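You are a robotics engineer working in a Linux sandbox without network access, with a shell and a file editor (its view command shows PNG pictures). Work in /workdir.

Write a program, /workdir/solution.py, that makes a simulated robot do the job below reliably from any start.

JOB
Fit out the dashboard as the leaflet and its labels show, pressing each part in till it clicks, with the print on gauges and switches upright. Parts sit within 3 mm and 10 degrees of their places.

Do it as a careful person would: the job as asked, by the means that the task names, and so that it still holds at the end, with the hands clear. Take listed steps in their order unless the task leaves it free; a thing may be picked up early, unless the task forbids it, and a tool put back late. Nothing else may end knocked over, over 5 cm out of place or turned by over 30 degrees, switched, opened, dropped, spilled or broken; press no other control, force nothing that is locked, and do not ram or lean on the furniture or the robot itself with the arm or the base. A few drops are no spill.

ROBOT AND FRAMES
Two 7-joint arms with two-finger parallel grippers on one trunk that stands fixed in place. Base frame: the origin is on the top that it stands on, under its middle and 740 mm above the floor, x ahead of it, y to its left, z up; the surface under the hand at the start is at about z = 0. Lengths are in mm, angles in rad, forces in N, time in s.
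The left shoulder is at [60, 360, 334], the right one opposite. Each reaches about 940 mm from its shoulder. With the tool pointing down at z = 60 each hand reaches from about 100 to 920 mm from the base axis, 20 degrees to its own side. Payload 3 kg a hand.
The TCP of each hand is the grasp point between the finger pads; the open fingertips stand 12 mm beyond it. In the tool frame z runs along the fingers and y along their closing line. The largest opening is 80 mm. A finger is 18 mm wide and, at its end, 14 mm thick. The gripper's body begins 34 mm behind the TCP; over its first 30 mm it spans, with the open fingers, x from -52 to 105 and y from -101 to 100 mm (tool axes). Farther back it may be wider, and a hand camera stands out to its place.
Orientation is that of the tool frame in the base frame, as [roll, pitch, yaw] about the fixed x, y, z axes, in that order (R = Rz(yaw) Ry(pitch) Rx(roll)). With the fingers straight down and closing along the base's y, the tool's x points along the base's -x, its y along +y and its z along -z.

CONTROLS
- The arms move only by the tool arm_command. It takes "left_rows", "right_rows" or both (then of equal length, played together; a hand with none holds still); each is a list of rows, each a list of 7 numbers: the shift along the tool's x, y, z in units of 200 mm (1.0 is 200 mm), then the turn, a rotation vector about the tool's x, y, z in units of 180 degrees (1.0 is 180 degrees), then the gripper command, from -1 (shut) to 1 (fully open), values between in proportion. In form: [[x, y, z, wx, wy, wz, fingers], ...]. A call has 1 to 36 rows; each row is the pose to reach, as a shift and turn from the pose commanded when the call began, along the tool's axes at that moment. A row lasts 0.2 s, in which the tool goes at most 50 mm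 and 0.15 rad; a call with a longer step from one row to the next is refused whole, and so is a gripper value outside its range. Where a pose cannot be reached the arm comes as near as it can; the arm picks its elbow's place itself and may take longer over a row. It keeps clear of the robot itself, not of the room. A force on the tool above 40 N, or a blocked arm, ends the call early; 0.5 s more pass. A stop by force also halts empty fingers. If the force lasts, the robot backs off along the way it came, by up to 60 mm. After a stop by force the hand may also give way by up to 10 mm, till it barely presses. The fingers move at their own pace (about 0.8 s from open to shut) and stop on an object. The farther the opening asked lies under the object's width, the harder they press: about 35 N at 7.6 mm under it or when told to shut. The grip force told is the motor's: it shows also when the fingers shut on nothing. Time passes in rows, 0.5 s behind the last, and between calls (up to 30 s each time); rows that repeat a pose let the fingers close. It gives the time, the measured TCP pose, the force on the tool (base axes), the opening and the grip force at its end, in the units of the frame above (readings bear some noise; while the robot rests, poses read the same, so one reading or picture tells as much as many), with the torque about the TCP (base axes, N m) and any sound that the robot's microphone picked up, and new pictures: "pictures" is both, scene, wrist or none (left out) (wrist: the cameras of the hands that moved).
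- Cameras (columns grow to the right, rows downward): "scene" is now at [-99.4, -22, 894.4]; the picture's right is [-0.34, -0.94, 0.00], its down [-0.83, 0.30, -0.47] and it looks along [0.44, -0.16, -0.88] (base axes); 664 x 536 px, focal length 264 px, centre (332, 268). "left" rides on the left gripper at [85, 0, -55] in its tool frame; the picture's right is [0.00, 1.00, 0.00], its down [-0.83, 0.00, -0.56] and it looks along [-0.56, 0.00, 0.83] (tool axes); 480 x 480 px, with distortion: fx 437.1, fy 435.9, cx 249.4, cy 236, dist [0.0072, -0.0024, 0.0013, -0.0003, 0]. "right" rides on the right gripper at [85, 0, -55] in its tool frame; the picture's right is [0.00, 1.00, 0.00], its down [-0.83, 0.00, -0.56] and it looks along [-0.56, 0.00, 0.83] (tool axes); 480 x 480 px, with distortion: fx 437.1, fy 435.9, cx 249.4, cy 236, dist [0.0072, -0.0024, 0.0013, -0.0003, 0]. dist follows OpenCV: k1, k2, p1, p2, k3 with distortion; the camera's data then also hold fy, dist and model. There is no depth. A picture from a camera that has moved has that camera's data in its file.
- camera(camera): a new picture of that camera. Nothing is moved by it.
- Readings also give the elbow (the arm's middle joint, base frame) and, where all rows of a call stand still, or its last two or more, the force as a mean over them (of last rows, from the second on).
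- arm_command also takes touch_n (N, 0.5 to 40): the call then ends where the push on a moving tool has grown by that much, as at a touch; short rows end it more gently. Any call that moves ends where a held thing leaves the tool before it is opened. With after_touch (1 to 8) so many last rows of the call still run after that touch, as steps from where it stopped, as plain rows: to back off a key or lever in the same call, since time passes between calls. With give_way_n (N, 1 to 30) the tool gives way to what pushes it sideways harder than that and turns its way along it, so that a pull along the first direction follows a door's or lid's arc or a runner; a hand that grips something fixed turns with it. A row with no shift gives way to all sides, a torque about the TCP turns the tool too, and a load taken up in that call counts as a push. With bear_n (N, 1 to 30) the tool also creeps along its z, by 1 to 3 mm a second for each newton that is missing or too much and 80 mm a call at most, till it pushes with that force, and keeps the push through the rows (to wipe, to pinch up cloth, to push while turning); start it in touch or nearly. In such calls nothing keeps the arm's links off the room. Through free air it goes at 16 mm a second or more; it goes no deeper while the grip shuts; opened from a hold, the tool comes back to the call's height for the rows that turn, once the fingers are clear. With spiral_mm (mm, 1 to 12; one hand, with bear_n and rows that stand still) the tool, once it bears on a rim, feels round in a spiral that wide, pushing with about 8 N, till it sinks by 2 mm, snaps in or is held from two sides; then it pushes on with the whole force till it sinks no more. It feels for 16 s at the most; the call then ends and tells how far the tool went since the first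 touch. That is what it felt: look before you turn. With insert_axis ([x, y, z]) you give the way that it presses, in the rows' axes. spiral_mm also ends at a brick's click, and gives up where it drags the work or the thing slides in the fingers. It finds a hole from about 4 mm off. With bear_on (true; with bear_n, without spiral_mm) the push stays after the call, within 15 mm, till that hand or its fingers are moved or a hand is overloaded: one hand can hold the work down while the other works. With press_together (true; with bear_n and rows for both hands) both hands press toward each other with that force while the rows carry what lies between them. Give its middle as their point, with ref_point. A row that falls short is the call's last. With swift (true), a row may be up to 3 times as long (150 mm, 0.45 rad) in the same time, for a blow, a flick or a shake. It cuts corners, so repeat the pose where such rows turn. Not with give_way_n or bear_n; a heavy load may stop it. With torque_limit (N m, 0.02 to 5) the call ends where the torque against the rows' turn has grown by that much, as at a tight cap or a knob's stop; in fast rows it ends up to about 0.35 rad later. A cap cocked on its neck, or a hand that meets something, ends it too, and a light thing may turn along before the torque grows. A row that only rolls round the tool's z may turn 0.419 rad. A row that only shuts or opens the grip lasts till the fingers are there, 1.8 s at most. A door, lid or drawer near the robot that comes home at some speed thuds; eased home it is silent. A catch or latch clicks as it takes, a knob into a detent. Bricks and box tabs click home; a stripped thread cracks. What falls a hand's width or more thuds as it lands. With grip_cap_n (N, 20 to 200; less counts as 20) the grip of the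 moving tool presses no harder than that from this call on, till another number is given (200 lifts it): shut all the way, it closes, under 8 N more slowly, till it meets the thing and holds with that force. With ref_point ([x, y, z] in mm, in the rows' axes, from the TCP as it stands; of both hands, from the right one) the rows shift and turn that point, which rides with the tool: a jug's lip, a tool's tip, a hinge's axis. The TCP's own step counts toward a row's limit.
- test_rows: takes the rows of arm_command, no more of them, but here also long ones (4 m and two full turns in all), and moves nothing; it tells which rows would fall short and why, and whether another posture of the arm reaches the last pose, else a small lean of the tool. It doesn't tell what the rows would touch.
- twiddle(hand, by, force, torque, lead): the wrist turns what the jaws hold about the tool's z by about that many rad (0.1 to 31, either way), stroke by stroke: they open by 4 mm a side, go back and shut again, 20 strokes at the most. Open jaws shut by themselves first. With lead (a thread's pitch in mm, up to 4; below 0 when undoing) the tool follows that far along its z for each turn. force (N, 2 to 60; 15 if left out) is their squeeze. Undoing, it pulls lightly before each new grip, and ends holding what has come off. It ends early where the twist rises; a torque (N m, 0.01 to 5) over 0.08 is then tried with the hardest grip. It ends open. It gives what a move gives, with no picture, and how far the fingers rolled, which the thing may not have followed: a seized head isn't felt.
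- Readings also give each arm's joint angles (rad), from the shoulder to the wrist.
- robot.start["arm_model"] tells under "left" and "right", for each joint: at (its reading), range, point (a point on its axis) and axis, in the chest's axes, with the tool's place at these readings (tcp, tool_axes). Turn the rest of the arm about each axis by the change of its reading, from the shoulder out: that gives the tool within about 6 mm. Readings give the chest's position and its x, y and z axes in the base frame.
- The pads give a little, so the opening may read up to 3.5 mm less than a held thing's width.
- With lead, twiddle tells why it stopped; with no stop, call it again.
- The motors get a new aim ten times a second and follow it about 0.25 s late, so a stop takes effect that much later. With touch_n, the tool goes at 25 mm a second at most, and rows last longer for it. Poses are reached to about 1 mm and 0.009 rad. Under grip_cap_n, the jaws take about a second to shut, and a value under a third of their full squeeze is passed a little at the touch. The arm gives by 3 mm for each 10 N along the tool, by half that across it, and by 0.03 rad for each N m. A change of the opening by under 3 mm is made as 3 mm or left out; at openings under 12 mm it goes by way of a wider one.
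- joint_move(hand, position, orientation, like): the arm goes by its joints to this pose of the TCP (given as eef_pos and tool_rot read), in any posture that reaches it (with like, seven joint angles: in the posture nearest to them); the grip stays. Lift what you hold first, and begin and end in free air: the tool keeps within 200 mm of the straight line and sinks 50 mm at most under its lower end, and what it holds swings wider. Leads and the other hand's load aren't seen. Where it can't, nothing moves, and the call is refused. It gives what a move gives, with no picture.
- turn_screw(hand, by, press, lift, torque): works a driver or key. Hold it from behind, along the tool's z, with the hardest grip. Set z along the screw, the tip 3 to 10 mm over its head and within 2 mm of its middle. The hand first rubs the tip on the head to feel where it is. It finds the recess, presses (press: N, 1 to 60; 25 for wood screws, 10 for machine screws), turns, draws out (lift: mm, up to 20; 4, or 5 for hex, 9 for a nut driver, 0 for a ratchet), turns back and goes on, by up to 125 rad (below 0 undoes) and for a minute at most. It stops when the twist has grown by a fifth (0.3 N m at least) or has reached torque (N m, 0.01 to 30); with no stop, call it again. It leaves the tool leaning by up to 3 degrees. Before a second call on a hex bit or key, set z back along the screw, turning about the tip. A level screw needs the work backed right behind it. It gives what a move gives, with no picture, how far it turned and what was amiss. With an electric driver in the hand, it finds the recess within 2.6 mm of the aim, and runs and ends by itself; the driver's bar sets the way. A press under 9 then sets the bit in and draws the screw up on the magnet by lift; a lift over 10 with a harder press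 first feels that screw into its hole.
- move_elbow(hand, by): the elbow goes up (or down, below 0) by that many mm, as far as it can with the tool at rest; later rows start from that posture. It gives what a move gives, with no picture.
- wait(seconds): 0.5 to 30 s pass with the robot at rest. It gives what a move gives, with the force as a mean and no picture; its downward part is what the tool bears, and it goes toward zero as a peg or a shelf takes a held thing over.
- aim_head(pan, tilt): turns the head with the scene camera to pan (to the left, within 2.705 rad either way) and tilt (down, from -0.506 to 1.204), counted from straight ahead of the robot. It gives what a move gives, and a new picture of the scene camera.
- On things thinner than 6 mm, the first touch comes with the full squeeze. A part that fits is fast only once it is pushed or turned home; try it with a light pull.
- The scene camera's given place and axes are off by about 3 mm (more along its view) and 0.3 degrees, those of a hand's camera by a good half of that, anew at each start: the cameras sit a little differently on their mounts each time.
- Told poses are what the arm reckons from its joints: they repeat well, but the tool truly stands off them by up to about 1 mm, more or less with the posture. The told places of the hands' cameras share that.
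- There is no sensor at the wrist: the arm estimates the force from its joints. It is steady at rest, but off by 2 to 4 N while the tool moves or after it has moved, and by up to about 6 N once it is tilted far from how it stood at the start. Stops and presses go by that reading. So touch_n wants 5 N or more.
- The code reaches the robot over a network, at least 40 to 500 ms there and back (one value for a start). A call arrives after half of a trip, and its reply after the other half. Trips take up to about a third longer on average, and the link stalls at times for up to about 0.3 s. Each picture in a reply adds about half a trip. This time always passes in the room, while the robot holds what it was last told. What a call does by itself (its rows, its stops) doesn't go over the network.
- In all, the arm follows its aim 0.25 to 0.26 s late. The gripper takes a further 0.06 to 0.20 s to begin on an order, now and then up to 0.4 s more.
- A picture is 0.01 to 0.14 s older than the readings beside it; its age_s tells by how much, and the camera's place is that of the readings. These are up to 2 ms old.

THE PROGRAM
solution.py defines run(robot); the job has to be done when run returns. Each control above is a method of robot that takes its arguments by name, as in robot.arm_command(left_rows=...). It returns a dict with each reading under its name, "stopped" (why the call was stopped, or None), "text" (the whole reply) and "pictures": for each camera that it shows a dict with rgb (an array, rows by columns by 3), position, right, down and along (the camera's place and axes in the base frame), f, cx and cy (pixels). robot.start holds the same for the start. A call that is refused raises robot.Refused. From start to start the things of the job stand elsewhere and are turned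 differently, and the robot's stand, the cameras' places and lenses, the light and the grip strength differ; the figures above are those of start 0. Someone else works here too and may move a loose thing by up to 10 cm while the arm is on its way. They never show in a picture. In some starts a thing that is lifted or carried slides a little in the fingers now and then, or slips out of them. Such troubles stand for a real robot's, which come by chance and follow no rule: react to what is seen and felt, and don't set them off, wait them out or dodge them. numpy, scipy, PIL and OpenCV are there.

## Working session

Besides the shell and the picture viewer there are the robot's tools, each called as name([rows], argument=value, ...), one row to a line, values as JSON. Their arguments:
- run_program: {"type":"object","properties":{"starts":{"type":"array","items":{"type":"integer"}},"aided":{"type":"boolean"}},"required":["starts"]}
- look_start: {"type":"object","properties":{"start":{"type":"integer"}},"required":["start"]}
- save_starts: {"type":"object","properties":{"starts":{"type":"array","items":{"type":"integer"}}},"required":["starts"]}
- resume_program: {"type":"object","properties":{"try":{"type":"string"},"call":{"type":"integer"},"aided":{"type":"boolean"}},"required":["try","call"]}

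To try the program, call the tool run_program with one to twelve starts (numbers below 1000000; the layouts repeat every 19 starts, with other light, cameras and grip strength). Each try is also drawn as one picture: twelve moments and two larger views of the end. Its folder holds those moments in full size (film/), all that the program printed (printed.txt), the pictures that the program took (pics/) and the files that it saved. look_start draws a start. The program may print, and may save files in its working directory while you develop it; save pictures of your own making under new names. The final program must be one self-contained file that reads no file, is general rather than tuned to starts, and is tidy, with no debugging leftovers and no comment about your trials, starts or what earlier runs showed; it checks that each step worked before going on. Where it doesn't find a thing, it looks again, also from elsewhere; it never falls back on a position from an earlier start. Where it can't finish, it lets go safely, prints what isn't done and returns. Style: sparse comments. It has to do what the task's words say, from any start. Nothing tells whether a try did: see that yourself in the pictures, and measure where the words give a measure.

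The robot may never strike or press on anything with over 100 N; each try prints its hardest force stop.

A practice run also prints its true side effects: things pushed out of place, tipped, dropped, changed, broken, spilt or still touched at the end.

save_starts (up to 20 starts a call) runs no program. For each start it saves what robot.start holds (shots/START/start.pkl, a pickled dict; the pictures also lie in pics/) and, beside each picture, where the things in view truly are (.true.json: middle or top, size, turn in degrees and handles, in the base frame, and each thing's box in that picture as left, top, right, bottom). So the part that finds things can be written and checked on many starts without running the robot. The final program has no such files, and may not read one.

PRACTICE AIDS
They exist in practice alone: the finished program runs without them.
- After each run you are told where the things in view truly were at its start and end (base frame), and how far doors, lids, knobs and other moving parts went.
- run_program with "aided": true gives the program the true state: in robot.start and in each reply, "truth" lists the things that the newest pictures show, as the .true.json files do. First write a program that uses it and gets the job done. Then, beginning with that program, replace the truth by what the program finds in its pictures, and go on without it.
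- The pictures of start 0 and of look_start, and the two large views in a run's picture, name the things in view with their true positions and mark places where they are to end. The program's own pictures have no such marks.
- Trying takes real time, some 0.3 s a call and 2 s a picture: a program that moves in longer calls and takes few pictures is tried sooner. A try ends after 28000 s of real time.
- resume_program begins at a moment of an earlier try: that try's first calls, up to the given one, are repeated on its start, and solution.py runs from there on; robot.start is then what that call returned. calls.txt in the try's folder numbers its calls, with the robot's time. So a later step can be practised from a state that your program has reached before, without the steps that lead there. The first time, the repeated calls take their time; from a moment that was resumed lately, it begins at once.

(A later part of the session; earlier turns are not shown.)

```bash
cd /workdir; cat src/p5*.py
```

```text
# ---------------------------------------------------------------- the things on the bench

def turns(count, whole=2 * np.pi):
    return np.arange(count) * whole / count


@dataclass(eq=False)
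class Kind:
    grips: list  # (heading of the hand, width between the pads, height of the fingertips over the foot)
    depth: float  # of the seated foot under the rim
    yaws: np.ndarray  # those to tell apart in a picture
    alike: np.ndarray  # turns that fit the seat as well
    downs: tuple = ((1, 0, 0), (0, 0, 1))  # its directions that may point down once it has toppled
    shifts: tuple = (0, 6)  # of the TCP off the middle, toward the hand
    ahead: float = 0.0  # of the TCP from the middle
    play: float = 0.0  # the twist that closing fingers may give it
    slope: float = 0.0  # of its top, along y


GAUGE = Kind([(a, 58, 26) for a in turns(12)], 30, turns(1), turns(1))
SWITCH = Kind([(a + across, width, 28) for a in turns(2) for across, width in ((0, 42), (np.pi / 2, 22.3))],
              22, turns(24), turns(1), ((1, 0, 0), (-1, 0, 0), (0, 1, 0), (0, -1, 0), (0, 0, 1)), (0, 6, 14),
              slope=0.1)
FUSE = Kind([(a, 5, 9) for a in turns(2)], 6.3, turns(12, np.pi), turns(2), ((0, 1, 0), (1, 0, 0), (0, 0, 1)),
            play=0.22)
LID = Kind([(a, 25.5, 12) for a in turns(2)], 9, turns(45, np.pi), turns(2), (), ahead=42)


def round_kind(width, height, depth, **more):
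    return Kind([(a, width, height) for a in turns(12)], depth, turns(1), turns(12), **more)


@dataclass(eq=False)
class Part:
    name: str
    kind: Kind
    shape: Shape
    rim: np.ndarray = None  # middle of its hole's rim, in the panel's frame
    colour: str = ""  # tells it from the others of its kind
    pose: np.ndarray = None  # where it lies loose, if that is known
    last: np.ndarray = None  # where it was lost
    sure: bool = False  # whether a hand's camera has told it from the others
    fell: bool = False  # whether it may have toppled
    shoves: int = 0
    absent: tuple = ()  # places where a hand's camera did not find it
    slot: np.ndarray = None  # its place in the fuse stand
    seat: np.ndarray = None  # its pose in the panel's frame, once it is in


def parts_in_order():
    gauges = [Part(name + " gauge", GAUGE, gauge(colour), flat(u, 66), colour)
              for name, colour, u in (("FUEL", "white", -100), ("VOLTS", "dark", -27), ("TRIM", "blue", 46))]
    switches = [Part(name + " switch", SWITCH, switch(colour), None, colour) for name, colour in SWITCH_COLOURS.items()]
    fuses = [Part(name + " fuse", FUSE, fuse(colour), None, colour) for name, colour in FUSE_COLOURS.items()]
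    return gauges + switches + fuses + [
        Part("fuse cover", LID, COVER, flat(-22.5, -78, 9)),
        Part("power outlet", round_kind(36, 31, 35), OUTLET, flat(115, 68)),
        Part("stop button", round_kind(30.4, 24, 26), STOP, flat(121, -8)),
        Part("outlet cap", round_kind(30, 9.5, 7, downs=((1, 0, 0), (1, 0, -1), (0, 0, 1))), CAP, flat(115, 68, 9))]


def patch(T, width, length):
    return carry(T, [(x * width, y * length, 0) for x in np.linspace(-0.5, 0.5, 9) for y in np.linspace(-0.5, 0.5, 5)])


def inside(places, T, half):
    return (abs((places - T[:2, 3]) @ T[:2, :2]) < half[:2]).all(-1)


def top_of(part, T):
    width, length, height = part.shape.size
    return patch(T @ flat(0, 0, height - 1), 0.6 * width, 0.6 * length)


class World:
    """What is known of the bench, and the looking that keeps it up to date."""

    def __init__(self, body):
        self.body = body
        self.parts = parts_in_order()
        self.stand = Part("fuse stand", Kind([], 0, turns(30, np.pi), turns(2)), STAND)
        self.board, self.labels = PANEL, []
        self.panel = self.leaflet = None
        self.bench = {camera: [] for camera in ("scene", *HANDS)}
        self.mount = {hand: [] for hand in HANDS}
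        for hand in HANDS:
            self.picture(hand, body.readings["pictures"][hand])

    def of_kind(self, kind):
        return [part for part in self.parts if part.kind is kind]

    def loose(self):
        """All that should lie on the bench by itself."""
        return [part for part in self.parts + [self.stand] if part.seat is None and part.slot is None
                and (part.kind is not FUSE or part.last is not None)]

    def things(self, without=None):
        found = [(self.board, self.panel), (LEAFLET, self.leaflet)]
        return found + [(p.shape, p.pose) for p in self.parts + [self.stand] if p.pose is not None and p is not without]

    def place(self, part, T):
        """Notes where a part lies; None where it is lost."""
        part.last, part.pose = part.last if part.pose is None else part.pose, T
        for other in self.parts if part is self.stand else ():
            if other.slot is not None:
                other.pose = None if T is None else T @ other.slot

    def picture(self, camera, data=None):
        self.body.calls = getattr(self.body, "calls", 0) + (data is None)  #dev
        data = data or self.body.robot.camera(camera=camera)["pictures"][camera]
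        seen = self.bench[camera]
        seen += bench_colour(data["rgb"])
        picture = Picture(data, np.median(seen, 0) if seen else COLOURS["bench"])
        picture.rgb, picture.bench = data["rgb"], np.median(seen, 0) if seen else COLOURS["bench"]  #dev
        for hand in HANDS:
            if hand != camera:
                picture.hide_balls(self.body.balls(hand))
                continue
            if self.body.width(hand) > 79.7:
                self.mount[hand] += picture.misplacement()
            picture.origin += np.median(self.mount[hand] or [np.zeros(3)], 0) @ picture.axes
            picture.hide_balls(self.body.fixed_balls(hand))
            for corners in finger_outlines(self.body.width(hand)):
                picture.hide(carry(self.body.tool(hand), corners))
        picture.hide_balls(MAST_BALLS[:-8])
        return picture

    def scene_pictures(self):
        """Pictures of the head camera: as it stands, then turned to either side."""
        yield self.picture("scene")
        for pan in (0.0, -0.6, 0.6):
            self.body.call("aim_head", pan=pan, tilt=1.05)
            yield self.picture("scene", self.body.readings["pictures"]["scene"])

    def find_panel(self):
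        for picture in self.scene_pictures():
            for _, T in picture.search(PANEL, flat(0, 0, PANEL_TOP), np.array([450.0, 0]), 520, turns(48), count=1):
                T, found = picture.fit(PANEL, T, np.array([8, 8, 1, 0, 0, 0.06]))
                guesses = itertools.product((-90, 0, 90), (160, 210, 260), [-PANEL_TOP], (-0.28, -0.1, 0.1, 0.28))
                fits = [picture.fit(LEAFLET, T @ flat(*guess), np.array([30, 20, 1, 0, 0, 0.07]), [(PANEL, T)])
                        for guess in guesses]
                leaflet, outline = max(fits, key=lambda fit: fit[1])
                if found > 0.6 and outline > 0.3:
                    self.panel, self.leaflet = T, leaflet
                    self.fence()
                    return picture
        raise Trouble("the dashboard and its leaflet are not in view")

    def fence(self):
        """Tells the arms what to keep clear of."""
        floor = raised(self.panel, -PANEL_TOP)
        leaflet = [box(self.leaflet @ pose(turn=(-0.471, 0, 0)), (424, 14, 301), (0, 4, 148)),
                   box(self.leaflet, (424, 100, 160), (0, 143, 80))]
        shelf = box(floor, (4000, 500, 600), (0, 480, 1060))
        back_corner = box(floor, (110, 110, 125), (-670, 350, 62))
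        next_benches = [box(floor, (1000, 900, 640), (u, 50, 0)) for u in (-1380, 1380)]
        self.body.walls = [box(floor, (4000, 200, 4000), (0, 570, 0))]
        self.body.tall = [*leaflet, shelf, back_corner, *next_benches]
        self.body.low = [box(floor, (4000, 4000, 90)), box(self.panel, (300, 216, 56))]

    def read_panel(self, picture):
        """Measures the panel closely and reads which colour belongs in which column."""
        T, found = picture.fit(PANEL, self.panel, np.array([6, 6, 1.5, 0, 0, 0.015]))
        rows = ((SWITCH, -50, (22, 3), -8, 0), (FUSE, -100, (24, 10.5), -78, 9))
        if found < 0.45 or not picture.shows(carry(T, [(u, row[1], 0) for u in COLUMNS for row in rows])).all():
            return False
        for kind, v, (width, length), hole, rim in rows:
            patches = [patch(T @ flat(u, v), width - 2, length - 2) for u in COLUMNS]
            columns = picture.colours(patches, [part.colour for part in self.of_kind(kind)])
            for part in self.of_kind(kind):
                u = COLUMNS[columns[part.colour]]
                part.rim = flat(u, hole, rim)
                self.labels.append((label(part.colour, width, length), flat(u, v)))
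        keep("panel", "", picture, T, found)  #dev
        shift = flat(*(T - self.panel)[:2, 3])
        for part in self.loose():
            part.pose = None if part.pose is None else shift @ part.pose
        self.panel, self.leaflet = T, shift @ self.leaflet
        self.rebuild()
        self.fence()
        return True

    def rebuild(self):
        seated = [(part.shape, part.seat) for part in self.parts if part.seat is not None and part.kind is not LID]
        self.board = joined([(PANEL, np.eye(4))] + self.labels + seated, 3)

    def on_bench(self, places):
        return inside(places, self.panel, (620, 390))

    def sunk(self, T):
        """How deep a part with this pose stands in the panel."""
        return max(PANEL_TOP - T[2, 3], 0) * (upright(T) and inside(T[:2, 3], self.panel, PANEL.size / 2))

    def fits_in(self, part, T):
        """Whether no other known thing lies there."""
        spine = np.outer(np.linspace(-0.5, 0.5, 9), (max(part.shape.size[0] - part.shape.size[1], 0), 0, 0))
        others = [thing for thing in self.things(part) if part is not self.stand or thing[0].size[1] > 6]
        core = np.column_stack([carry(T, spine + part.shape.middle), np.full(9, min(5, part.shape.size[1] / 5))])
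        feet = np.vstack([self.body.fixed_balls(hand) for hand in HANDS])
        return clearance(core, others) > 0 and gaps(core[:, :3], core[:, 3], feet) > 5

    def survey(self, picture):
        """Looks for the missing parts in a picture of the head camera; each thing seen goes to its likest part."""
        picture.hide(carry(self.panel, PANEL.corners))
        picture.hide(carry(self.leaflet, LEAFLET.corners))
        found = [(likeness + part.shape.radius / 1500, part, T)
                 for part in self.loose() if part.pose is None and part.kind is not FUSE
                 for centre in carry(self.panel, [(-340, 0, 0), (340, 0, 0)])
                 for likeness, T in picture.search(part.shape, np.eye(4), centre, 320,
                                                   part.kind.yaws[::2] + yaw_of(self.panel), self.on_bench)]
        for likeness, part, T in sorted(found, key=lambda one: -one[0]):
            new = all(norm(T[:2, 3] - place) > 25 for place in part.absent)
            if part.pose is None and likeness > 0.7 and new and self.fits_in(part, T):
                self.place(part, self.facing(part, T))
                part.sure = False

    def facing(self, part, T):
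        """Of the poses that look alike, the one that is turned least from how the part last lay."""
        before = next(yaw_of(A) for A in (part.pose, part.last, self.panel) if A is not None)
        return min((T @ flat(0, 0, 0, a) for a in part.kind.alike), key=lambda A: abs(wrap(yaw_of(A) - before)))

    def holes(self, part):
        """Poses of a part that has dropped into a hole of its kind."""
        found = [self.stand.pose @ slot for slot in STAND_SLOTS if part.kind is FUSE and self.stand.pose is not None]
        return found + [self.panel @ other.rim @ flat(0, 0, 3 - part.kind.depth, turn)
                        for other in self.of_kind(part.kind) if other.seat is None for turn in turns(2)]

    def tumbles(self, picture, part, centre, radius, others):
        """Poses near centre that a fallen part may have, each with its likeness and the doubt about its tilt."""
        shape, left = part.shape, picture.without(others)
        rests = [np.eye(4)] * (part.kind is not FUSE) + [shape.lying(down) for down in part.kind.downs]
        levels = [(self.panel, (620, 390), 0, "bench"), (self.panel, PANEL.size / 2, PANEL_TOP + 3, "slate")]
        levels += [(self.stand.pose, STAND.size / 2, STAND.size[2], "wood")] * (self.stand.pose is not None)
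        for (below, half, height, ground), rest in itertools.product(levels, rests):
            if inside(centre[:2], below, np.add(half, radius)):
                yaws = (part.kind.yaws if upright(rest) else turns(24)) + yaw_of(self.panel)
                for likeness, T in left.search(shape, raised(rest, height), centre, radius, yaws,
                                               lambda places: inside(places, below, half), 2, ground):
                    if self.fits_in(part, T):
                        yield likeness, T, 0.2 if ground == "slate" else 0.1 * (rest[2, 2] < 1)
        for T in self.holes(part):
            yield picture.likeness(shape, T, others), T, 0.2 * (T[2, 3] > 15)

    def measure(self, picture, part, centre, radius, fallen=False):
        """Finds a loose part closely in a hand's picture; tells whether it is within radius of centre."""
        shape, yaws, known = part.shape, part.kind.yaws, part.last if part.pose is None else part.pose
        fuses = [(p.shape, p.slot) for p in self.parts if p.slot is not None and part is self.stand]
        others = [] if fuses else self.things(part)
        others += [(SLOTS, self.stand.pose)] * (part.kind is FUSE and self.stand.pose is not None)
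        colours = [p.colour for p in self.of_kind(part.kind) if p.seat is None and p.colour]
        fallen = fallen and part is not self.stand
        guesses = [(0.45, known, 0.1 * (known[2, 2] < 0.999))] if part.sure else []
        if fallen:
            guesses += self.tumbles(picture, part, centre, radius, others)
        elif part.kind is not FUSE:
            found = picture.search(shape, np.eye(4), centre, radius, yaws + yaw_of(self.panel))
            guesses += [(likeness, T, 0) for likeness, T in found if self.fits_in(part, T)]
        best, merit = None, 0.95
        for likeness, guess, tilt in sorted(guesses, key=lambda one: -one[0]):
            if likeness < 0.3 or likeness / 2 + 1 < merit and not fallen:
                break
            sway = 0.2 if tilt else 0.7 * np.ptp(yaws) / len(yaws)
            spread = np.array([6, 6, 4 if tilt > 0.1 else 1.5, tilt, tilt, sway])
            T, found = picture.fit(shape, guess, spread, others)
            if fuses:
                T, _ = picture.fit(joined([(shape, np.eye(4))] + fuses), T, spread / 4)
            if fallen:
                likeness = picture.likeness(shape, T, others)
                found += 0.1 * (guess is known)
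                found -= 0.03 * (carry(T - guess, shape.middle)[2] / spread[2]) ** 2 + 0.3 * tilt + (likeness < 0.45)
            log(f"    guess {part.name} like {likeness:.2f} found {found:.2f} at {show(T)} down {-T[2, :3].round(2)}") if fallen and found > 0.4 else None  #dev
            if upright(T) and guess is not known and colours and part.kind is not FUSE:
                found *= part.colour in picture.colours([top_of(part, T)], colours)
            T = picture.needle(T) if part.kind is GAUGE and upright(T) else T
            if likeness / 2 + found > merit and T is not None:
                best, merit = T, likeness / 2 + found
        if best is None:
            return False
        log(f"  see {part.name} merit {merit:.2f} at {show(best)} " + ("" if upright(best) else f"down {-best[2, :3].round(2)} ") + ("" if part.pose is None else f"moved {norm((best - part.pose)[:2, 3]):.1f}"))  #dev
        keep('see', part.name, picture, best, merit) if fallen else None  #dev
        self.place(part, self.facing(part, best) if upright(best) else best)
        part.sure = True
        for slot in STAND_SLOTS if part.kind is FUSE and upright(best) and self.stand.pose is not None else ():
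            if norm((self.stand.pose @ slot - best)[:3, 3]) < 5:
                part.slot, part.fell = slot, False
        return True

    def in_sight(self, picture, part):
        points = np.vstack([top_of(part, part.pose), carry(part.pose, part.shape.corners)])
        which = render([(part.shape, part.pose)] + self.things(part), picture.origin, picture.rays(points[:45]))[0]
        return picture.shows(points).all() and (which == 0).all() and picture.rays(points)[0, 2] < -0.6

    def update(self, picture, sought=None):
        """Checks the loose parts that should show in a hand's picture, and looks there for the missing ones."""
        for part in self.loose():
            if part.pose is not None and (part is sought or self.in_sight(picture, part)):
                middle = carry(part.pose, part.shape.middle)
                if not self.measure(picture, part, middle, 22, part.fell):
                    log(f"  LOST {part.name} at {show(part.pose)}")  #dev
                    keep('lost', part.name, picture, part.pose)  #dev
                    part.absent += (part.pose[:2, 3],)
                    self.place(part, None)
        sight = picture.axes[2] * picture.origin[2] / -picture.axes[2, 2]
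        for part in self.loose():
            if part.pose is None:
                self.measure(picture, part, picture.origin + sight, 0.6 * norm(sight), part is sought and part.fell)

    def read_stand(self, picture):
        """Reads which fuse is in which slot of the stand."""
        patches = [patch(self.stand.pose @ raised(slot, 18.7), 17, 3) for slot in STAND_SLOTS]
        if not picture.shows(np.array(patches)).all():
            return False
        slots = picture.colours(patches, list(FUSE_COLOURS.values()))
        log(f"  stand {list(slots)}")  #dev
        keep("stand", "", picture, self.stand.pose)  #dev
        for part in self.of_kind(FUSE):
            part.slot, part.sure = STAND_SLOTS[slots[part.colour]], True
        self.place(self.stand, self.stand.pose)
        return True
```

```bash
cd /workdir; cat src/p6*.py
```

```text
# ---------------------------------------------------------------- planning

HOVER = 78.0  # height of a carried part's foot over the bench
LEANS = np.radians([0, 12, -12, 24, -24, 36, -33, 48, 56, 64])
CAMERA = pose((85, 0, -55), (0, -0.59, 0))


def stances(kind):
    """How a hand may stand to a part, the plainest first: cost, lean, shift and twist."""
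    twists = {share * kind.play for share in (0, 0.5, -0.5, 1, -1)}
    return sorted((4 * abs(lean) + shift / 2 + 8 * abs(twist) ** 0.3, lean, shift, twist)
                  for lean in LEANS for shift in kind.shifts for twist in twists)


def grasps(part, T, lean, shift, sunk=0.0):
    """Tool poses in the frame of a part that lies at T, each with the width between the pads."""
    shape, shift, tips = part.shape, shift * np.sign(lean), 12 * np.cos(lean) + 8 * abs(np.sin(lean))
    if upright(T):
        tool = tool_down((shift - part.kind.ahead, 0, tips), 0, lean)
        return [(flat(0, 0, max(height, sunk + 2.5), heading) @ tool, width)
                for heading, width, height in part.kind.grips if abs(shift) < 10 or width < 30]
    x, y, z = carry(T, shape.waist)
    low = carry(T, shape.corners)[:, 2].min()
    low = max(low, *(level for level in (0, STAND.size[2], PANEL_TOP) if level < max(low, 0) + 5))
    z = max(z, low + tips + (0.5 if part.kind is FUSE else 3))
    tool = tool_down((shift, 0, 0), 0, lean)
    return [(inv(T) @ flat(x, y, z, np.arctan2(T[1, k], T[0, k]) + side) @ tool, shape.size[k])
            for k in (0, 1) if abs(T[2, k]) < 0.25 for side in (-np.pi / 2, np.pi / 2)]


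@dataclass
class Way:
    """How a hand gets at a part: its grasp in the part's frame, and the postures above and at it."""
    cost: float
    hand: str
    grasp: np.ndarray
    width: float
    opening: float
    postures: np.ndarray
    twist: float = 0.0


@dataclass
class Plan:
    cost: float
    take: Way
    put: Way  # None where the part is only shoved
    goal: np.ndarray  # the rim of the seat, a pose on the bench, or the shove
    seats: bool = False


def twisted(T, twist):
    return flat(*T[:3, 3], twist) @ flat(*-T[:3, 3]) @ T


def over(rim):
    return raised(rim, HOVER + 14 - rim[2, 3])


class Planner:
    """Chooses hands, grasps and postures."""

    def __init__(self, body, world):
        self.body, self.world = body, world
        self.reached, self.barred = {}, []

    def reach(self, hand, *poses):
        for barred, T in self.barred:
            off = inv(T) @ poses[-1]
            if hand == barred and norm(off[:3, 3]) < 5 and norm(turn_of(off)) < 0.1:
                return None
        key = hand, np.round(np.array(poses) * (30, 30, 30, 1)).astype(int).tobytes()
        if key not in self.reached:
            self.reached[key] = self.body.reach(hand, poses)
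        return self.reached[key]

    def effort(self, hand, found):
        return found[0] + 0.25 * norm(found[1][0] - self.body.joints(hand))

    def hand_room(self, T, opening, things):
        """Room round the hand on its way down to a pose."""
        front = tool_balls(opening)
        front = np.vstack([carry_balls(raised(T, up), front) for up in (0, 12, 24, 40)])
        centres, radii = front[:, :3], front[:, 3]
        feet = np.vstack([self.body.fixed_balls(hand)[:2] for hand in HANDS])
        return min(clearance(np.vstack([front, carry_balls(T, REAR_BALLS)]), things), (centres[:, 2] - radii).min() + 3,
                   gaps(centres, radii, feet) - 27, gaps(centres, radii, MAST_BALLS))

    def on_bench(self, part, T, hand, grasp, width, twist=0.0):
        """The way to take a part up or put it down at a pose, if there is one."""
        tool = twisted(T @ grasp, twist)
        found = self.reach(hand, raised(tool, HOVER), tool)
        if not found:
            return None
        things = [(shape, raised(at, -3 * (shape is STAND and part.kind is FUSE)))
                  for shape, at in self.world.things(part)]
        room, opening = max((self.hand_room(tool, width + extra, things + [(part.shape, T)]), width + extra)
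                            for extra in (21, 16, 11, 7)[twist == 0:])
        return Way(found[0] + 6 / room, hand, grasp, width, opening, found[1], twist) if room > 1 else None

    def depth_held(self, part, rim, grasp, width):
        """How deep a part can go in before the opening fingers would touch its neighbours."""
        for depth in np.append(np.arange(part.kind.depth, 2, -1.5), 0):
            if self.hand_room(raised(rim, -depth) @ grasp, width + 9, self.world.things(part)) > 1:
                return depth
        return 0

    def at_seat(self, part, rim, hand, grasp, width):
        depth = self.depth_held(part, rim, grasp, width)
        if depth < min(8, part.kind.depth / 2):
            return None
        found = self.reach(hand, over(rim) @ grasp, raised(rim, -depth) @ grasp)
        return found and Way(found[0] + 2 * (1 - depth / part.kind.depth), hand, grasp, width, width + 6, found[1])

    def takes(self, part, T, stance):
        """The ways to take a part up in this stance, the cheapest first."""
        (cost, lean, shift, twist), found = stance, []
        for hand, (grasp, width) in itertools.product(HANDS, grasps(part, T, lean, shift, self.world.sunk(T))):
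            way = self.on_bench(part, T, hand, grasp, width, twist)
            if way:
                way.cost = cost + self.effort(hand, (way.cost, way.postures))
                found.append(way)
        return sorted(found, key=lambda way: way.cost)

    def direct(self, part, T, limit):
        """The best plan from T straight to the seat, in stances that cost less than limit."""
        best = None
        for stance in stances(part.kind):
            if stance[0] > limit or best and best.cost < stance[0] + 3:
                break
            for take, turn in itertools.product(self.takes(part, T, stance), part.kind.alike):
                if best and take.cost + 0.5 > best.cost:
                    break
                rim = self.world.panel @ part.rim @ flat(0, 0, 0, turn)
                put = self.at_seat(part, rim, take.hand, take.grasp, take.width)
                if put:
                    cost = take.cost + put.cost + 0.25 * norm(put.postures[0] - take.postures[0])
                    cost += 3 * (len(part.kind.alike) == 2 and turn > 0)
                    cost += 10 * (stance[1] > 0.7 and part.kind is not FUSE)  # held so, it tilts in the fingers
                    if not best or cost < best.cost:
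                        best = Plan(cost, take, put, rim, True)
        return best

    def spots(self, part):
        """Free places on the bench, the handiest first."""
        world = self.world
        places = [world.panel @ flat(u, v, -PANEL_TOP) for u in range(-500, 501, 40) for v in range(-260, 181, 40)]
        places = [T for T in places
                  if clearance(np.array([[*T[:2, 3], 20, 0]]), world.things(part)) > part.shape.radius + 12]
        return sorted(places, key=lambda T: norm((T - part.pose)[:2, 3]) + 1.5 * norm((T - world.panel)[:2, 3]))[:30]

    def turnings(self, part):
        """Grasps from which a toppled part is put down more upright by leaning the other way, the best first."""
        shape, T, found = part.shape, part.pose, []
        rests = [np.eye(4)] + [shape.lying(down) for down in part.kind.downs]
        better = np.array([rest[2, :3] for rest in rests if rest[2, 2] > min(T[2, 2] + 0.3, 0.9)])
        for (cost, lean, shift, twist), other in itertools.product(stances(part.kind), LEANS):
            for grasp, width in () if twist else grasps(part, T, lean, shift):
                there = tool_down((0, 0, 0), 0, other) @ inv(grasp)
                there = shape.grounded(flat(*-carry(there, shape.middle)) @ there)
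                tilt = np.arccos(min((better @ there[2, :3]).max(), 1))
                if (tilt < 0.9 and there[2, 2] > T[2, 2] + 0.2
                        and min(self.hand_room(flat(1000, 0) @ A @ grasp, width, []) for A in (T, there)) > 2.5):
                    found.append((tilt > 0.3, cost + 15 * tilt + 4 * abs(other) - 6 * there[2, 2], grasp, width, there))
        found.sort(key=lambda one: one[1])
        return [[one[1:] for one in found if one[0] == rough][:16] for rough in (False, True)]

    def turn_up(self, part, T, turnings, spots, limit=np.inf):
        for (cost, grasp, width, there), hand in itertools.product(turnings, HANDS):
            take = self.on_bench(part, T, hand, grasp, width)
            for spot, yaw in itertools.product(spots[:12], turns(8)) if take and take.cost < limit else ():
                goal = spot @ flat(0, 0, 0, yaw) @ there
                put = self.on_bench(part, goal, hand, grasp, width)
                if put and put.cost < 5:
                    return Plan(cost + take.cost + put.cost, take, put, goal)
        return None

    def relay(self, part, spots, onward):
        """A plan to a free spot on the bench from which onward has a plan."""
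        rest = np.eye(4) if upright(part.pose) else part.shape.grounded(flat(*-part.pose[:3, 3]) @ part.pose)
        groups = [(0, 0.6, -0.6), (1.4, -1.4, 2.3, -2.3, np.pi)] if upright(part.pose) else [turns(8)]
        goals = dict(enumerate(spot @ flat(0, 0, 0, yaw) @ rest for yaws in groups for spot in spots for yaw in yaws))
        takes = []
        for stance in stances(part.kind):
            if len(takes) == 12 and takes[-1].cost < stance[0] + 3:
                break
            takes = sorted(takes + self.takes(part, part.pose, stance)[:4], key=lambda way: way.cost)[:12]
        for take in takes:
            for k, goal in list(goals.items()):
                put = self.on_bench(part, goal, take.hand, take.grasp, take.width)
                plan = put and onward(goals.pop(k))
                if plan:
                    return Plan(take.cost + put.cost + plan.cost + 2, take, put, goal)
        return None

    def nudge(self, part):
        """A plan that turns a switch toward a hand in a tight place, by closing the fingers on it askew."""
        if part.kind is not SWITCH:
            return None
        T, found = part.pose, []
        for lean, twist, hand in itertools.product(LEANS, (0.4, -0.4, 0.75, -0.75), HANDS):
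            for grasp, width in grasps(part, T, lean, 0):
                lower = raised(grasp, -9 * upright(T))
                way = width < 30 and self.on_bench(part, T, hand, lower, width + 30 * abs(twist), twist)
                if way:
                    shift = flat(*-20 * twisted(T @ grasp, twist)[:2, 2])
                    found.append(Plan(way.cost + 4 * abs(lean), way, None, shift))
        return min(found, key=lambda plan: plan.cost, default=None)

    def drag(self, part):
        """A plan that draws a part out of a tight place, with the shut fingertips bearing on it."""
        T, things = part.pose, self.world.things(part)
        middle, top = carry(T, part.shape.middle), carry(T, part.shape.corners)[:, 2].max()
        robot = np.vstack([self.body.fixed_balls(hand)[0] for hand in HANDS] + [MAST_BALLS[0]])

        def space(shift):
            ball = np.array([[*carry(shift, middle), 0]])
            return np.minimum([gaps(ball[:, :3], ball[:, 3], robot) / 2, clearance(ball, things)], 70)

        here, takes = space(np.eye(4)), []
        least = np.minimum(here - 2, part.shape.radius)
        shifts = [flat(*way) for way in circle(60)[::2]
                  if all((space(flat(*way * share)) > least).all() for share in (0.3, 0.6, 1))]
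        for off, lean, heading, hand in itertools.product((0, 0.4, 0.7), LEANS, turns(16), HANDS):
            tool = tool_down((0, 0, 0), heading, lean)
            point = flat(*middle[:2], top + 4, heading) @ (off * np.sort(part.shape.size)[1] / 2, 0, 0, 1)
            tool[:3, 3] = point[:3] - carry(tool, (-7 * np.sign(lean), 0, 12))
            room = self.hand_room(tool, 0, things)
            way = room > 1 and self.on_bench(part, T, hand, inv(T) @ tool, 0)
            takes += [(way.cost + 2 * abs(lean) + 8 * off + 25 / room, way)] if way else []
        plans = (Plan(cost - (space(shift) - here).sum() / 4, way, None, shift)
                 for cost, way in takes for shift in shifts)
        for plan in sorted(plans, key=lambda plan: plan.cost):
            tool = T @ plan.take.grasp
            if (self.hand_room(plan.goal @ tool, 0, things) > 1
                    and self.reach(plan.take.hand, raised(tool, HOVER), tool, plan.goal @ tool)):
                return plan
        return None

    def plan(self, part):
        """The next move for a loose part."""
        T, standing = part.pose, upright(part.pose)
        if not standing and (part.kind is not FUSE or T[2, 2] < -0.5):
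            spots, (sure, rough) = self.spots(part), self.turnings(part)
            return (self.turn_up(part, T, sure, spots)
                    or sure and self.relay(part, spots, lambda goal: self.turn_up(part, goal, sure[:4], spots, 4))
                    or self.turn_up(part, T, rough, spots)
                    or rough and self.relay(part, spots, lambda goal: self.turn_up(part, goal, rough[:4], spots, 4)))
        plan = self.direct(part, T, np.inf if part.kind is FUSE else 7)
        if plan and plan.cost < 12 or standing and part.kind is FUSE:
            return plan
        plans = plan, self.relay(part, self.spots(part), lambda goal: self.direct(part, goal, 0 if standing else 4))
        return min(filter(None, plans), key=lambda one: one.cost, default=None) or self.direct(part, T, np.inf)
```

```bash
cd /workdir; cat src/p7*.py; cat src/dev_head.py
```

```text
# ---------------------------------------------------------------- the job

class Job:
    def __init__(self, robot):
        self.body = Body(robot)
        self.world = World(self.body)
        self.planner = Planner(self.body, self.world)
        self.viewed = []
        self.hand = self.hold = None
        self.clicks = None  # those heard before the part was gripped, till it has been pressed in vain

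    # ---- looking

    def views(self, target):
        """Pictures of a point from a hand steeply above it, from new places first."""
        body, found = self.body, []
        for hand, heading, lean in itertools.product(HANDS, turns(12), (0.5, 0.2)):
            T = tool_down((0, 0, 0), heading, lean)
            T[:3, 3] = target - carry(T @ CAMERA, (0, -35, 340))
            way = self.planner.reach(hand, T)
            if way and body.room(hand, way[1], body.fixed_balls(OTHER[hand]), True)[0] > 0:
                again = sum(norm(T[:3, 3] - place) < 60 for place in self.viewed)
                found.append((self.planner.effort(hand, way) - 2 * lean + 3 * again, hand, way[1], T[:3, 3]))
        for _, hand, postures, place in sorted(found, key=lambda one: one[0])[:4]:
            self.viewed.append(place)
            try:
                body.approach(hand, postures)
            except Trouble:
                log(f"  view: {__import__('sys').exc_info()[1]}")  #dev
                continue
            yield self.world.picture(hand)

    def look(self, target, sought=None):
        """Looks at the bench round a point, and brings what is known of it up to date."""
        picture = next(self.views(np.array([*target[:2], 20.0])), None)
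        if picture:
            self.world.update(picture, sought)
        return picture

    def prepare(self):
        world = self.world
        world.survey(world.find_panel())
        log("missing " + ", ".join(p.name for p in world.loose() if p.pose is None))  #dev
        if not any(world.read_panel(picture) for picture in self.views(carry(world.panel, (-15, -30, 0)))):
            raise Trouble("the panel's labels cannot be read")
        log(f"panel {show(world.panel)}")  #dev
        self.planner.reached.clear()
        first = [part.pose[:3, 3] for part in world.of_kind(GAUGE) + world.of_kind(SWITCH) if part.pose is not None]
        if first:
            self.look(np.median(first, 0))

    def search(self, part):
        """Looks all over the bench, one picture at each step."""
        world = self.world
        for picture in world.scene_pictures():
            yield world.survey(picture)
        for u, v in itertools.product((-330, 330, -540, 540, 0), (-220, 20)):
            yield self.look(carry(world.panel, (u, v, 0)), part)

    def locate(self, part, search):
        world = self.world
        if part.kind is FUSE and part.last is None:
            self.locate(world.stand, search)
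            if part.slot is None:
                picture = self.look(world.stand.pose[:3, 3], world.stand)
                if picture is None or world.stand.pose is None or not world.read_stand(picture):
                    raise Trouble("the fuses cannot be told apart")
        for _ in range(1 + part.sure):
            if part.pose is None and part.last is not None:
                self.look(part.last[:3, 3], part)
                part.fell |= part.pose is None
        if part.pose is None and not any(part.pose is not None for _ in search):
            raise Trouble(f"the {part.name} is not to be seen")

    # ---- handling

    def aim(self, part, way):
        """Looks at a part from above; gives the way as it is then, or None if that is no longer near."""
        body, world, hand = self.body, self.world, way.hand
        if body.opening[hand] > way.opening + 10:
            body.grip(hand, way.opening)
        self.planner.barred.append((hand, twisted(part.pose @ way.grasp, way.twist)))
        body.approach(hand, way.postures)
        if not way.width:
            return way
        expected, picture = part.pose, world.picture(hand)
        if picture.shows(carry(expected, part.shape.points)).mean() < 0.6 and part.kind is not LID:
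            body.grip(hand, 80)
            picture = world.picture(hand)
        world.update(picture, world.stand if part.slot is not None else part)
        if part.pose is None:
            return None
        tilt = turn_of(part.pose @ inv(expected)) * (1, 1, 0)
        if not upright(expected) and norm(tilt) < 0.3:  # a lying part's tilt shows poorly: take the mean
            middle = flat(*carry(part.pose, part.shape.middle))
            part.pose = middle @ pose(turn=-tilt / 2) @ inv(middle) @ part.pose
        change = inv(expected @ way.grasp) @ part.pose @ way.grasp
        if norm(change[:3, 3]) > 15 or norm(turn_of(change)) > 0.15:
            return None
        self.planner.barred.pop()
        return self.planner.on_bench(part, part.pose, hand, way.grasp, way.width, way.twist)

    def close_on(self, part, way):
        """Goes down round a part and shuts the fingers; gives the tool's aim."""
        body, hand = self.body, way.hand
        target = twisted(part.pose @ way.grasp, way.twist)
        body.opening[hand], self.hand = way.opening, hand
        self.planner.barred.append((hand, target))
        body.calls += 1  #dev
        if "fall short" in body.robot.test_rows(**{hand + "_rows": body.rows(hand, target, 10)})["text"]:
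            raise Trouble(f"the {hand} arm does not reach the {part.name}")
        above = raised(target, max(64 - target[2, 3], 24))
        below = raised(target, -1.5 * (part.kind is FUSE and not upright(part.pose)))
        body.slide(hand, above, 10) or body.slide(hand, below, 4.5, touch_n=8)
        if norm((body.tool(hand) - target)[:3, 3]) < 5:
            body.grip(hand, 0)
        part.fell = True
        return target

    def shove(self, part, way, shift):
        """Moves a part along the bench, between the fingertips or under them."""
        body, hand = self.body, way.hand
        target = self.close_on(part, way)
        part.shoves += 1
        log(f"  shove {self.body.width(way.hand)} off {(self.body.tool(way.hand) - target)[:3, 3].round(1)} by {shift[:2, 3].round()}")  #dev
        if way.width:
            if body.opening[hand] == 0:
                body.slide(hand, shift @ target, 5, touch_n=8)
            self.let_go(body.width(hand) + 10)
        else:
            body.push(hand, 8)
            log(f"  bears {(self.body.tool(way.hand) - target)[:3, 3].round(1)} {body.readings['stopped']}")  #dev
            body.slide(hand, shift @ body.tool(hand), 5, bear_n=8, insert_axis=(-target[2, :3]).tolist())
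        log(f"  shoved {(self.body.tool(way.hand) - shift @ target)[:3, 3].round(1)} {body.readings['stopped']}")  #dev
        self.rise()
        self.lose(part)
        part.last = shift @ part.last

    def take(self, part, way):
        body, hand, standing = self.body, way.hand, upright(part.pose)
        target = self.close_on(part, way)
        if body.opening[hand] == 0 and standing and body.width(hand) > way.width + 1 and not way.twist:
            log(f"  regrip {body.width(hand)}")  #dev
            body.grip(hand, way.opening)
            body.slide(hand, raised(target, 1.2))  # off the flange
            body.grip(hand, 0)
        width = body.width(hand)
        log(f"  grip {width} of {way.width:.1f} off {(inv(body.tool(hand)) @ target)[:3, 3].round(1)} {(body.readings['stopped'] or '')[:60]}")  #dev
        if body.opening[hand] or abs(width - way.width) > max(3.2, way.width * (0.12 if standing else 0.3)):
            body.grip(hand, way.opening + 4)
            body.slide(hand, raised(target, HOVER))
            if width < 2:
                self.planner.barred.pop()
                self.lose(part)
            raise Trouble(f"the fingers missed the {part.name}")
        self.planner.barred.pop()
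        self.hold = inv(body.tool(hand)) @ target @ inv(way.grasp)
        self.hold[1, 3] = inv(way.grasp)[1, 3]
        self.clicks = body.clicks
        self.lose(part)
        body.load[hand] = [(*carry(self.hold, (x, 0, part.shape.middle[2])), min(part.shape.radius, 18))
                           for x in np.linspace(-0.4, 0.4, 7) * part.shape.size[0]]
        if way.twist:  # a twisted fuse would wedge in its slot and lift the stand
            body.slide(hand, twisted(target, 0.08 * np.sign(way.twist)))
            body.slide(hand, target)
        body.slide(hand, raised(body.tool(hand), 14), 5)
        body.slide(hand, raised(target, HOVER))

    def lose(self, part):
        self.world.place(part, None)
        part.slot = None

    def held(self):
        return self.body.tool(self.hand) @ self.hold

    def bring_to(self, T, step, **options):
        """Slides the held part to a pose."""
        return self.body.slide(self.hand, T @ inv(self.hold), step, **options)

    def let_go(self, opening):
        self.body.load[self.hand], self.hold = [], None
        self.body.grip(self.hand, opening)

    def rise(self):
        T = self.body.tool(self.hand)
        self.body.slide(self.hand, raised(T, max(HOVER + 50 - T[2, 3], 10)))

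    def set_down(self, part, way, T):
        self.body.approach(self.hand, way.postures)
        self.see_held(part, self.world.picture(self.hand))
        self.bring_to(raised(T, 8), 12, touch_n=8) or self.bring_to(raised(T, -3), 1.2, touch_n=5)
        part.last = self.held()
        self.let_go(max(way.opening, self.body.width(self.hand) + 7))
        self.rise()

    def see_held(self, part, picture, doubt=0.15):
        """Measures how the part sits in the hand; it has slid if that suits the picture better by doubt."""
        tool, things = self.body.tool(self.hand), self.world.things()
        T, found = picture.fit(part.shape, self.held(), np.array([0.6, 0.5, 0.6, 0.005, 0.01, 0.005]), things, tool)
        slid, better = picture.fit(part.shape, self.held(), np.array([1.5, 1, 3.5, 0.01, 0.08, 0.01]), things, tool)
        a, b = (inv(tool) @ X @ inv(self.hold) for X in (T, slid))  #dev
        log(f"  hand {found:.2f} {a[:3, 3].round(1)} {np.degrees(turn_of(a)).round(1)} slid {better:.2f} {b[:3, 3].round(1)} {np.degrees(turn_of(b)).round(1)} width {self.body.width(self.hand)}" + " SLID" * bool(better > found + doubt))  #dev
        keep("hand", part.name, picture, tool, self.hold, T, self.world.panel, self.body.width(self.hand), slid)  #dev
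        if better > found + doubt:
            T, found = slid, better
        if part.kind is GAUGE and upright(T):
            log(f"  needle {np.degrees(yaw_of(inv(T) @ picture.trued(T))):.1f}")  #dev
            T = picture.trued(T)
        if found > 0.3:
            self.hold = inv(tool) @ T

    def enter(self, part, way, rim, doubt):
        """Puts the held part into its hole as far as the fingers allow; gives the rim as seen, or None if not in."""
        body, world, hand, kind = self.body, self.world, self.hand, part.kind
        body.approach(hand, way.postures)
        picture, clicks = world.picture(hand), body.clicks
        self.see_held(part, picture, doubt)
        room = max(self.planner.depth_held(part, rim, inv(self.hold), body.width(hand)), min(8, kind.depth / 2))
        panel, found = picture.fit(world.board, world.panel, np.array([1.5, 1.5, 1.5, 0.004, 0.004, 0.005]),
                                   [(part.shape, self.held())], rim)
        if found > 0.3:
            rim = panel @ inv(world.panel) @ rim

        def depth():
            return rim[2, 3] - self.held()[2, 3]

        stopped = self.bring_to(raised(rim, 9), 12, touch_n=8) or self.bring_to(raised(rim, 3), 1.5, touch_n=6)
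        aim = (inv(rim) @ self.held())[:3, 3].round(1)  #dev
        stopped or self.bring_to(raised(rim, -room), 1.2, touch_n=6)
        log(f"  hole {found:.2f} {(rim - world.panel @ part.rim)[:3, 3].round(1)} aim {aim} in {depth():.1f} of {room} clicks {body.clicks - clicks}")  #dev
        if -6 < depth() < room / 2 and body.clicks == clicks:
            body.push(hand, 10, spiral_mm=4)
            log(f"  spiral {depth():.1f} off {(inv(rim) @ self.held())[:2, 3].round(1)} clicks {body.clicks - clicks}")  #dev
        astray = norm((rim - self.held())[:2, 3]) > 4 and depth() < 0.7 * kind.depth
        if body.clicks == clicks and (depth() < 2.5 or astray):
            return None
        for force in (15, 26):
            if body.clicks == clicks and room > kind.depth - 2:
                body.push(hand, force)
                log(f"  push {force} {depth():.1f} off {(inv(rim) @ self.held())[:2, 3].round(1)} clicks {body.clicks - clicks}")  #dev
        if body.clicks == clicks and depth() > room + 2 and room <= kind.depth - 2:
            self.bring_to(raised(self.held(), depth() - room), 3)
        return rim

    def insert(self, part, way, rim):
        body, world, hand, gripped = self.body, self.world, self.hand, self.hold
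        for doubt in (0.15, 0.35, 0.0):
            self.hold = gripped
            seen = self.enter(part, way, rim, doubt)
            if seen is not None:
                break
            body.slide(hand, raised(body.tool(hand), 20), 5)
            body.slide(hand, over(rim) @ way.grasp, 10)
        else:
            raise Trouble(f"the {part.name} does not go in")
        part.last, width = self.held(), body.width(hand)
        self.let_go(width + (7 if self.planner.hand_room(body.tool(hand), width + 12, world.things()) > 0 else 4))
        self.settle(part, seen)

    def settle(self, part, rim):
        """Sees to it that a part that stands in its hole has clicked."""
        if self.body.clicks == self.clicks:
            self.press(part, rim, part.kind.depth - (rim - part.last)[2, 3])
        self.rise()
        if self.body.clicks == self.clicks:
            self.clicks = None
            raise Trouble(f"the {part.name} did not click")
        part.seat = raised(part.rim, -part.kind.depth)
        self.world.rebuild()

    def point_at(self, place):
        """Brings shut fingers straight above a place on the panel."""
        found = []
        for hand, heading in itertools.product(HANDS, turns(12)):
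            T = tool_down(place + 12 * UP, heading + yaw_of(self.world.panel))
            way = self.planner.reach(hand, raised(T, 60), T)
            if way:
                found.append((self.planner.effort(hand, way), hand, way[1]))
        if not found:
            raise Trouble("the panel is out of reach")
        _, self.hand, postures = min(found, key=lambda one: one[0])
        self.body.approach(self.hand, postures)

    def press(self, part, rim, proud):
        """Presses a part home with the shut fingertips on the middle of its top; gives how far it then stands proud."""
        body, kind = self.body, part.kind
        top, T = carry(rim, (0, 0, part.shape.size[2] - kind.depth)), body.tool(self.hand)
        if T[2, 2] > -0.87 or norm((T[:3, 3] - top) * (1, 1, 0.5)) > 70:
            self.rise()
            self.point_at(top)
        hand, T = self.hand, body.tool(self.hand)
        facing = T[:3, :3].T @ rim[:3, :3] @ (0, kind.slope, -1)
        tip = T[:3, :3] @ (np.clip(10 * facing, -1, 1) * (7, 10, 12))
        body.slide(hand, raised(T, max(top[2] + proud + 10 - tip[2] - T[2, 3], 0)), 10)
        body.grip(hand, 0)
        if body.width(hand) > 3:
            log(f"  shut on it {body.width(hand)}")  #dev
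            body.grip(hand, body.width(hand) + 7)
            return np.inf
        T[:3, 3] = top - tip
        body.slide(hand, raised(T, proud + 6), 10)
        body.slide(hand, raised(T, 3), 3, touch_n=8)
        clicked = body.push(hand, 20) or body.push(hand, 30)
        log(f"  press {part.name}: top {(body.tool(hand) - T)[:3, 3].round(1)} clicks {clicked}")  #dev
        if not clicked and abs(body.tool(hand) - T)[2, 3] < 4:
            body.slide(hand, raised(body.tool(hand), -14), 1.2, touch_n=33)
            log(f"  firm {part.name}: top {(body.tool(hand) - T)[:3, 3].round(1)} {body.readings['text'].count('snap')}")  #dev
        return (body.tool(hand) - T)[2, 3]

    def mend(self, part):
        """After a pop, presses the parts round this one home again till one of them clicks."""
        body, clicks = self.body, self.body.clicks
        seated = [other for other in self.world.parts if other.seat is not None]
        for other in sorted(seated, key=lambda other: norm((other.rim - part.rim)[:3, 3]))[:4]:
            if body.pops > body.clicks - clicks:
                proud = self.press(other, self.world.panel @ other.rim, 3)
                self.rise()
                if abs(proud) > 3.5:
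                    other.seat = None
                    raise Trouble(f"the {other.name} has come loose")
        body.pops = 0

    def bring(self, part):
        """Plans a way for a loose part and follows it, to its seat or to a better pose on the bench."""
        for turn in part.kind.alike if part.fell and self.clicks is not None else ():
            rim = self.world.panel @ part.rim @ flat(0, 0, 0, turn)
            off = inv(rim) @ part.pose
            if norm(off[:2, 3]) < 4 and off[2, 3] < -part.kind.depth / 3 and norm(turn_of(off)) < 0.12:
                self.lose(part)
                return self.settle(part, rim)
        plan = self.planner.plan(part)
        awkward = not plan or plan.cost > 20 and upright(part.pose) and not part.shoves
        if awkward and part.shoves < 8 and self.world.sunk(part.pose) < 3:
            plan = self.planner.nudge(part) or plan or self.planner.drag(part)
        if not part.sure and not (plan and plan.seats) and self.look(part.pose[:3, 3], part):
            return
        if not plan:
            part.absent += (part.pose[:2, 3],)
            self.lose(part)
            raise Trouble(f"the {part.name} is out of reach")
        log(f"{part.name}: t {self.body.readings['time_s']:.0f} call {self.body.calls} " + tell(plan, part))  #dev
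        take = self.aim(part, plan.take)
        if take is None:
            return
        if plan.put is None:
            return self.shove(part, take, plan.goal)
        try:
            self.take(part, take)
            (self.insert if plan.seats else self.set_down)(part, plan.put, plan.goal)
        except Trouble:
            if self.hold is not None:
                self.set_down(part, take, part.last)
            raise

    def fit_part(self, part):
        search, self.clicks, setbacks = self.search(part), None, 0
        for _ in range(45):
            try:
                self.locate(part, search)
                self.bring(part)
            except Slip:
                log(f"SLIP {part.name} at {show(self.held())} call {self.body.calls}")  #dev
                print(f"The {part.name} slipped out of the hand.")
                part.last = self.held()
                self.let_go(self.body.width(self.hand) + 30)
                self.rise()
            except Trouble as trouble:
                log(f"TROUBLE {trouble} (call {self.body.calls})")  #dev
                setbacks += 1
                if "to be seen" in str(trouble) or setbacks > 14: break  #dev
                if self.hold is not None or setbacks > 14:
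                    raise
                print(f"Trying again: {trouble}.")
            if part.seat is not None:
                return self.mend(part)
        return log(f"GIVE UP {part.name}")  #dev
        raise Trouble(f"the {part.name} could not be fitted")

    def give_up(self):
        """Puts down what is still held, right where it is."""
        if self.hold is not None:
            self.body.load[self.hand] = []
            self.bring_to(raised(self.held(), -self.held()[2, 3] - 5), 8, touch_n=6)
            self.let_go(self.body.width(self.hand) + 7)
            self.rise()


def run(robot):
    job = Job(robot)
    try:
        job.prepare()
        for part in job.world.parts:
            job.fit_part(part)
    except Exception as trouble:
        import traceback; traceback.print_exc()  #dev
        print("Stopped:", repr(trouble))
        job.give_up()
    finally:  #dev
        finish()  #dev
    print("Not done:", ", ".join(part.name for part in job.world.parts if part.seat is None) or "nothing")


import pickle, time
np.set_printoptions(precision=1, suppress=True, linewidth=200)
_LOG, _KEPT, _T0 = [], [], time.time()
def log(text):
    _LOG.append(text)
    with open("log.txt", "a") as f: f.write(text + "\n")
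def show(T): return np.round([*T[:3, 3], np.degrees(yaw_of(T))], 1)
def keep(*items):
    _KEPT.append(tuple({k: v for k, v in vars(i).items() if k != "tones"} if isinstance(i, Picture) else i for i in items))
def finish():
    pickle.dump(_KEPT, open("kept.pkl", "wb")); print("real %.0f s, cpu %.0f s" % (time.time() - _T0, time.process_time()))
def tell(plan, part):
    def lean(T): return np.degrees(np.arctan2(T[2, 0], -T[2, 2]))
    t = plan.take
    return (f"{'' if plan.seats else 'RELAY '}{t.hand} cost {plan.cost:.1f} width {t.width:.0f}/{t.opening:.0f} lean {lean(part.pose @ t.grasp):.0f}"
            + (f" twist {t.twist:.2f}" if t.twist else "") + (f" shift {norm(t.grasp[:2, 3]):.0f}" if norm(t.grasp[:2, 3]) > 1 and part.kind is not LID else "")
            + ((" NUDGE" if t.width else " DRAG") if plan.put is None else "" if upright(part.pose) else f" put {lean(plan.goal @ t.grasp):.0f} down {-plan.goal[2, :3].round(2)} at {show(plan.goal)}"))
```

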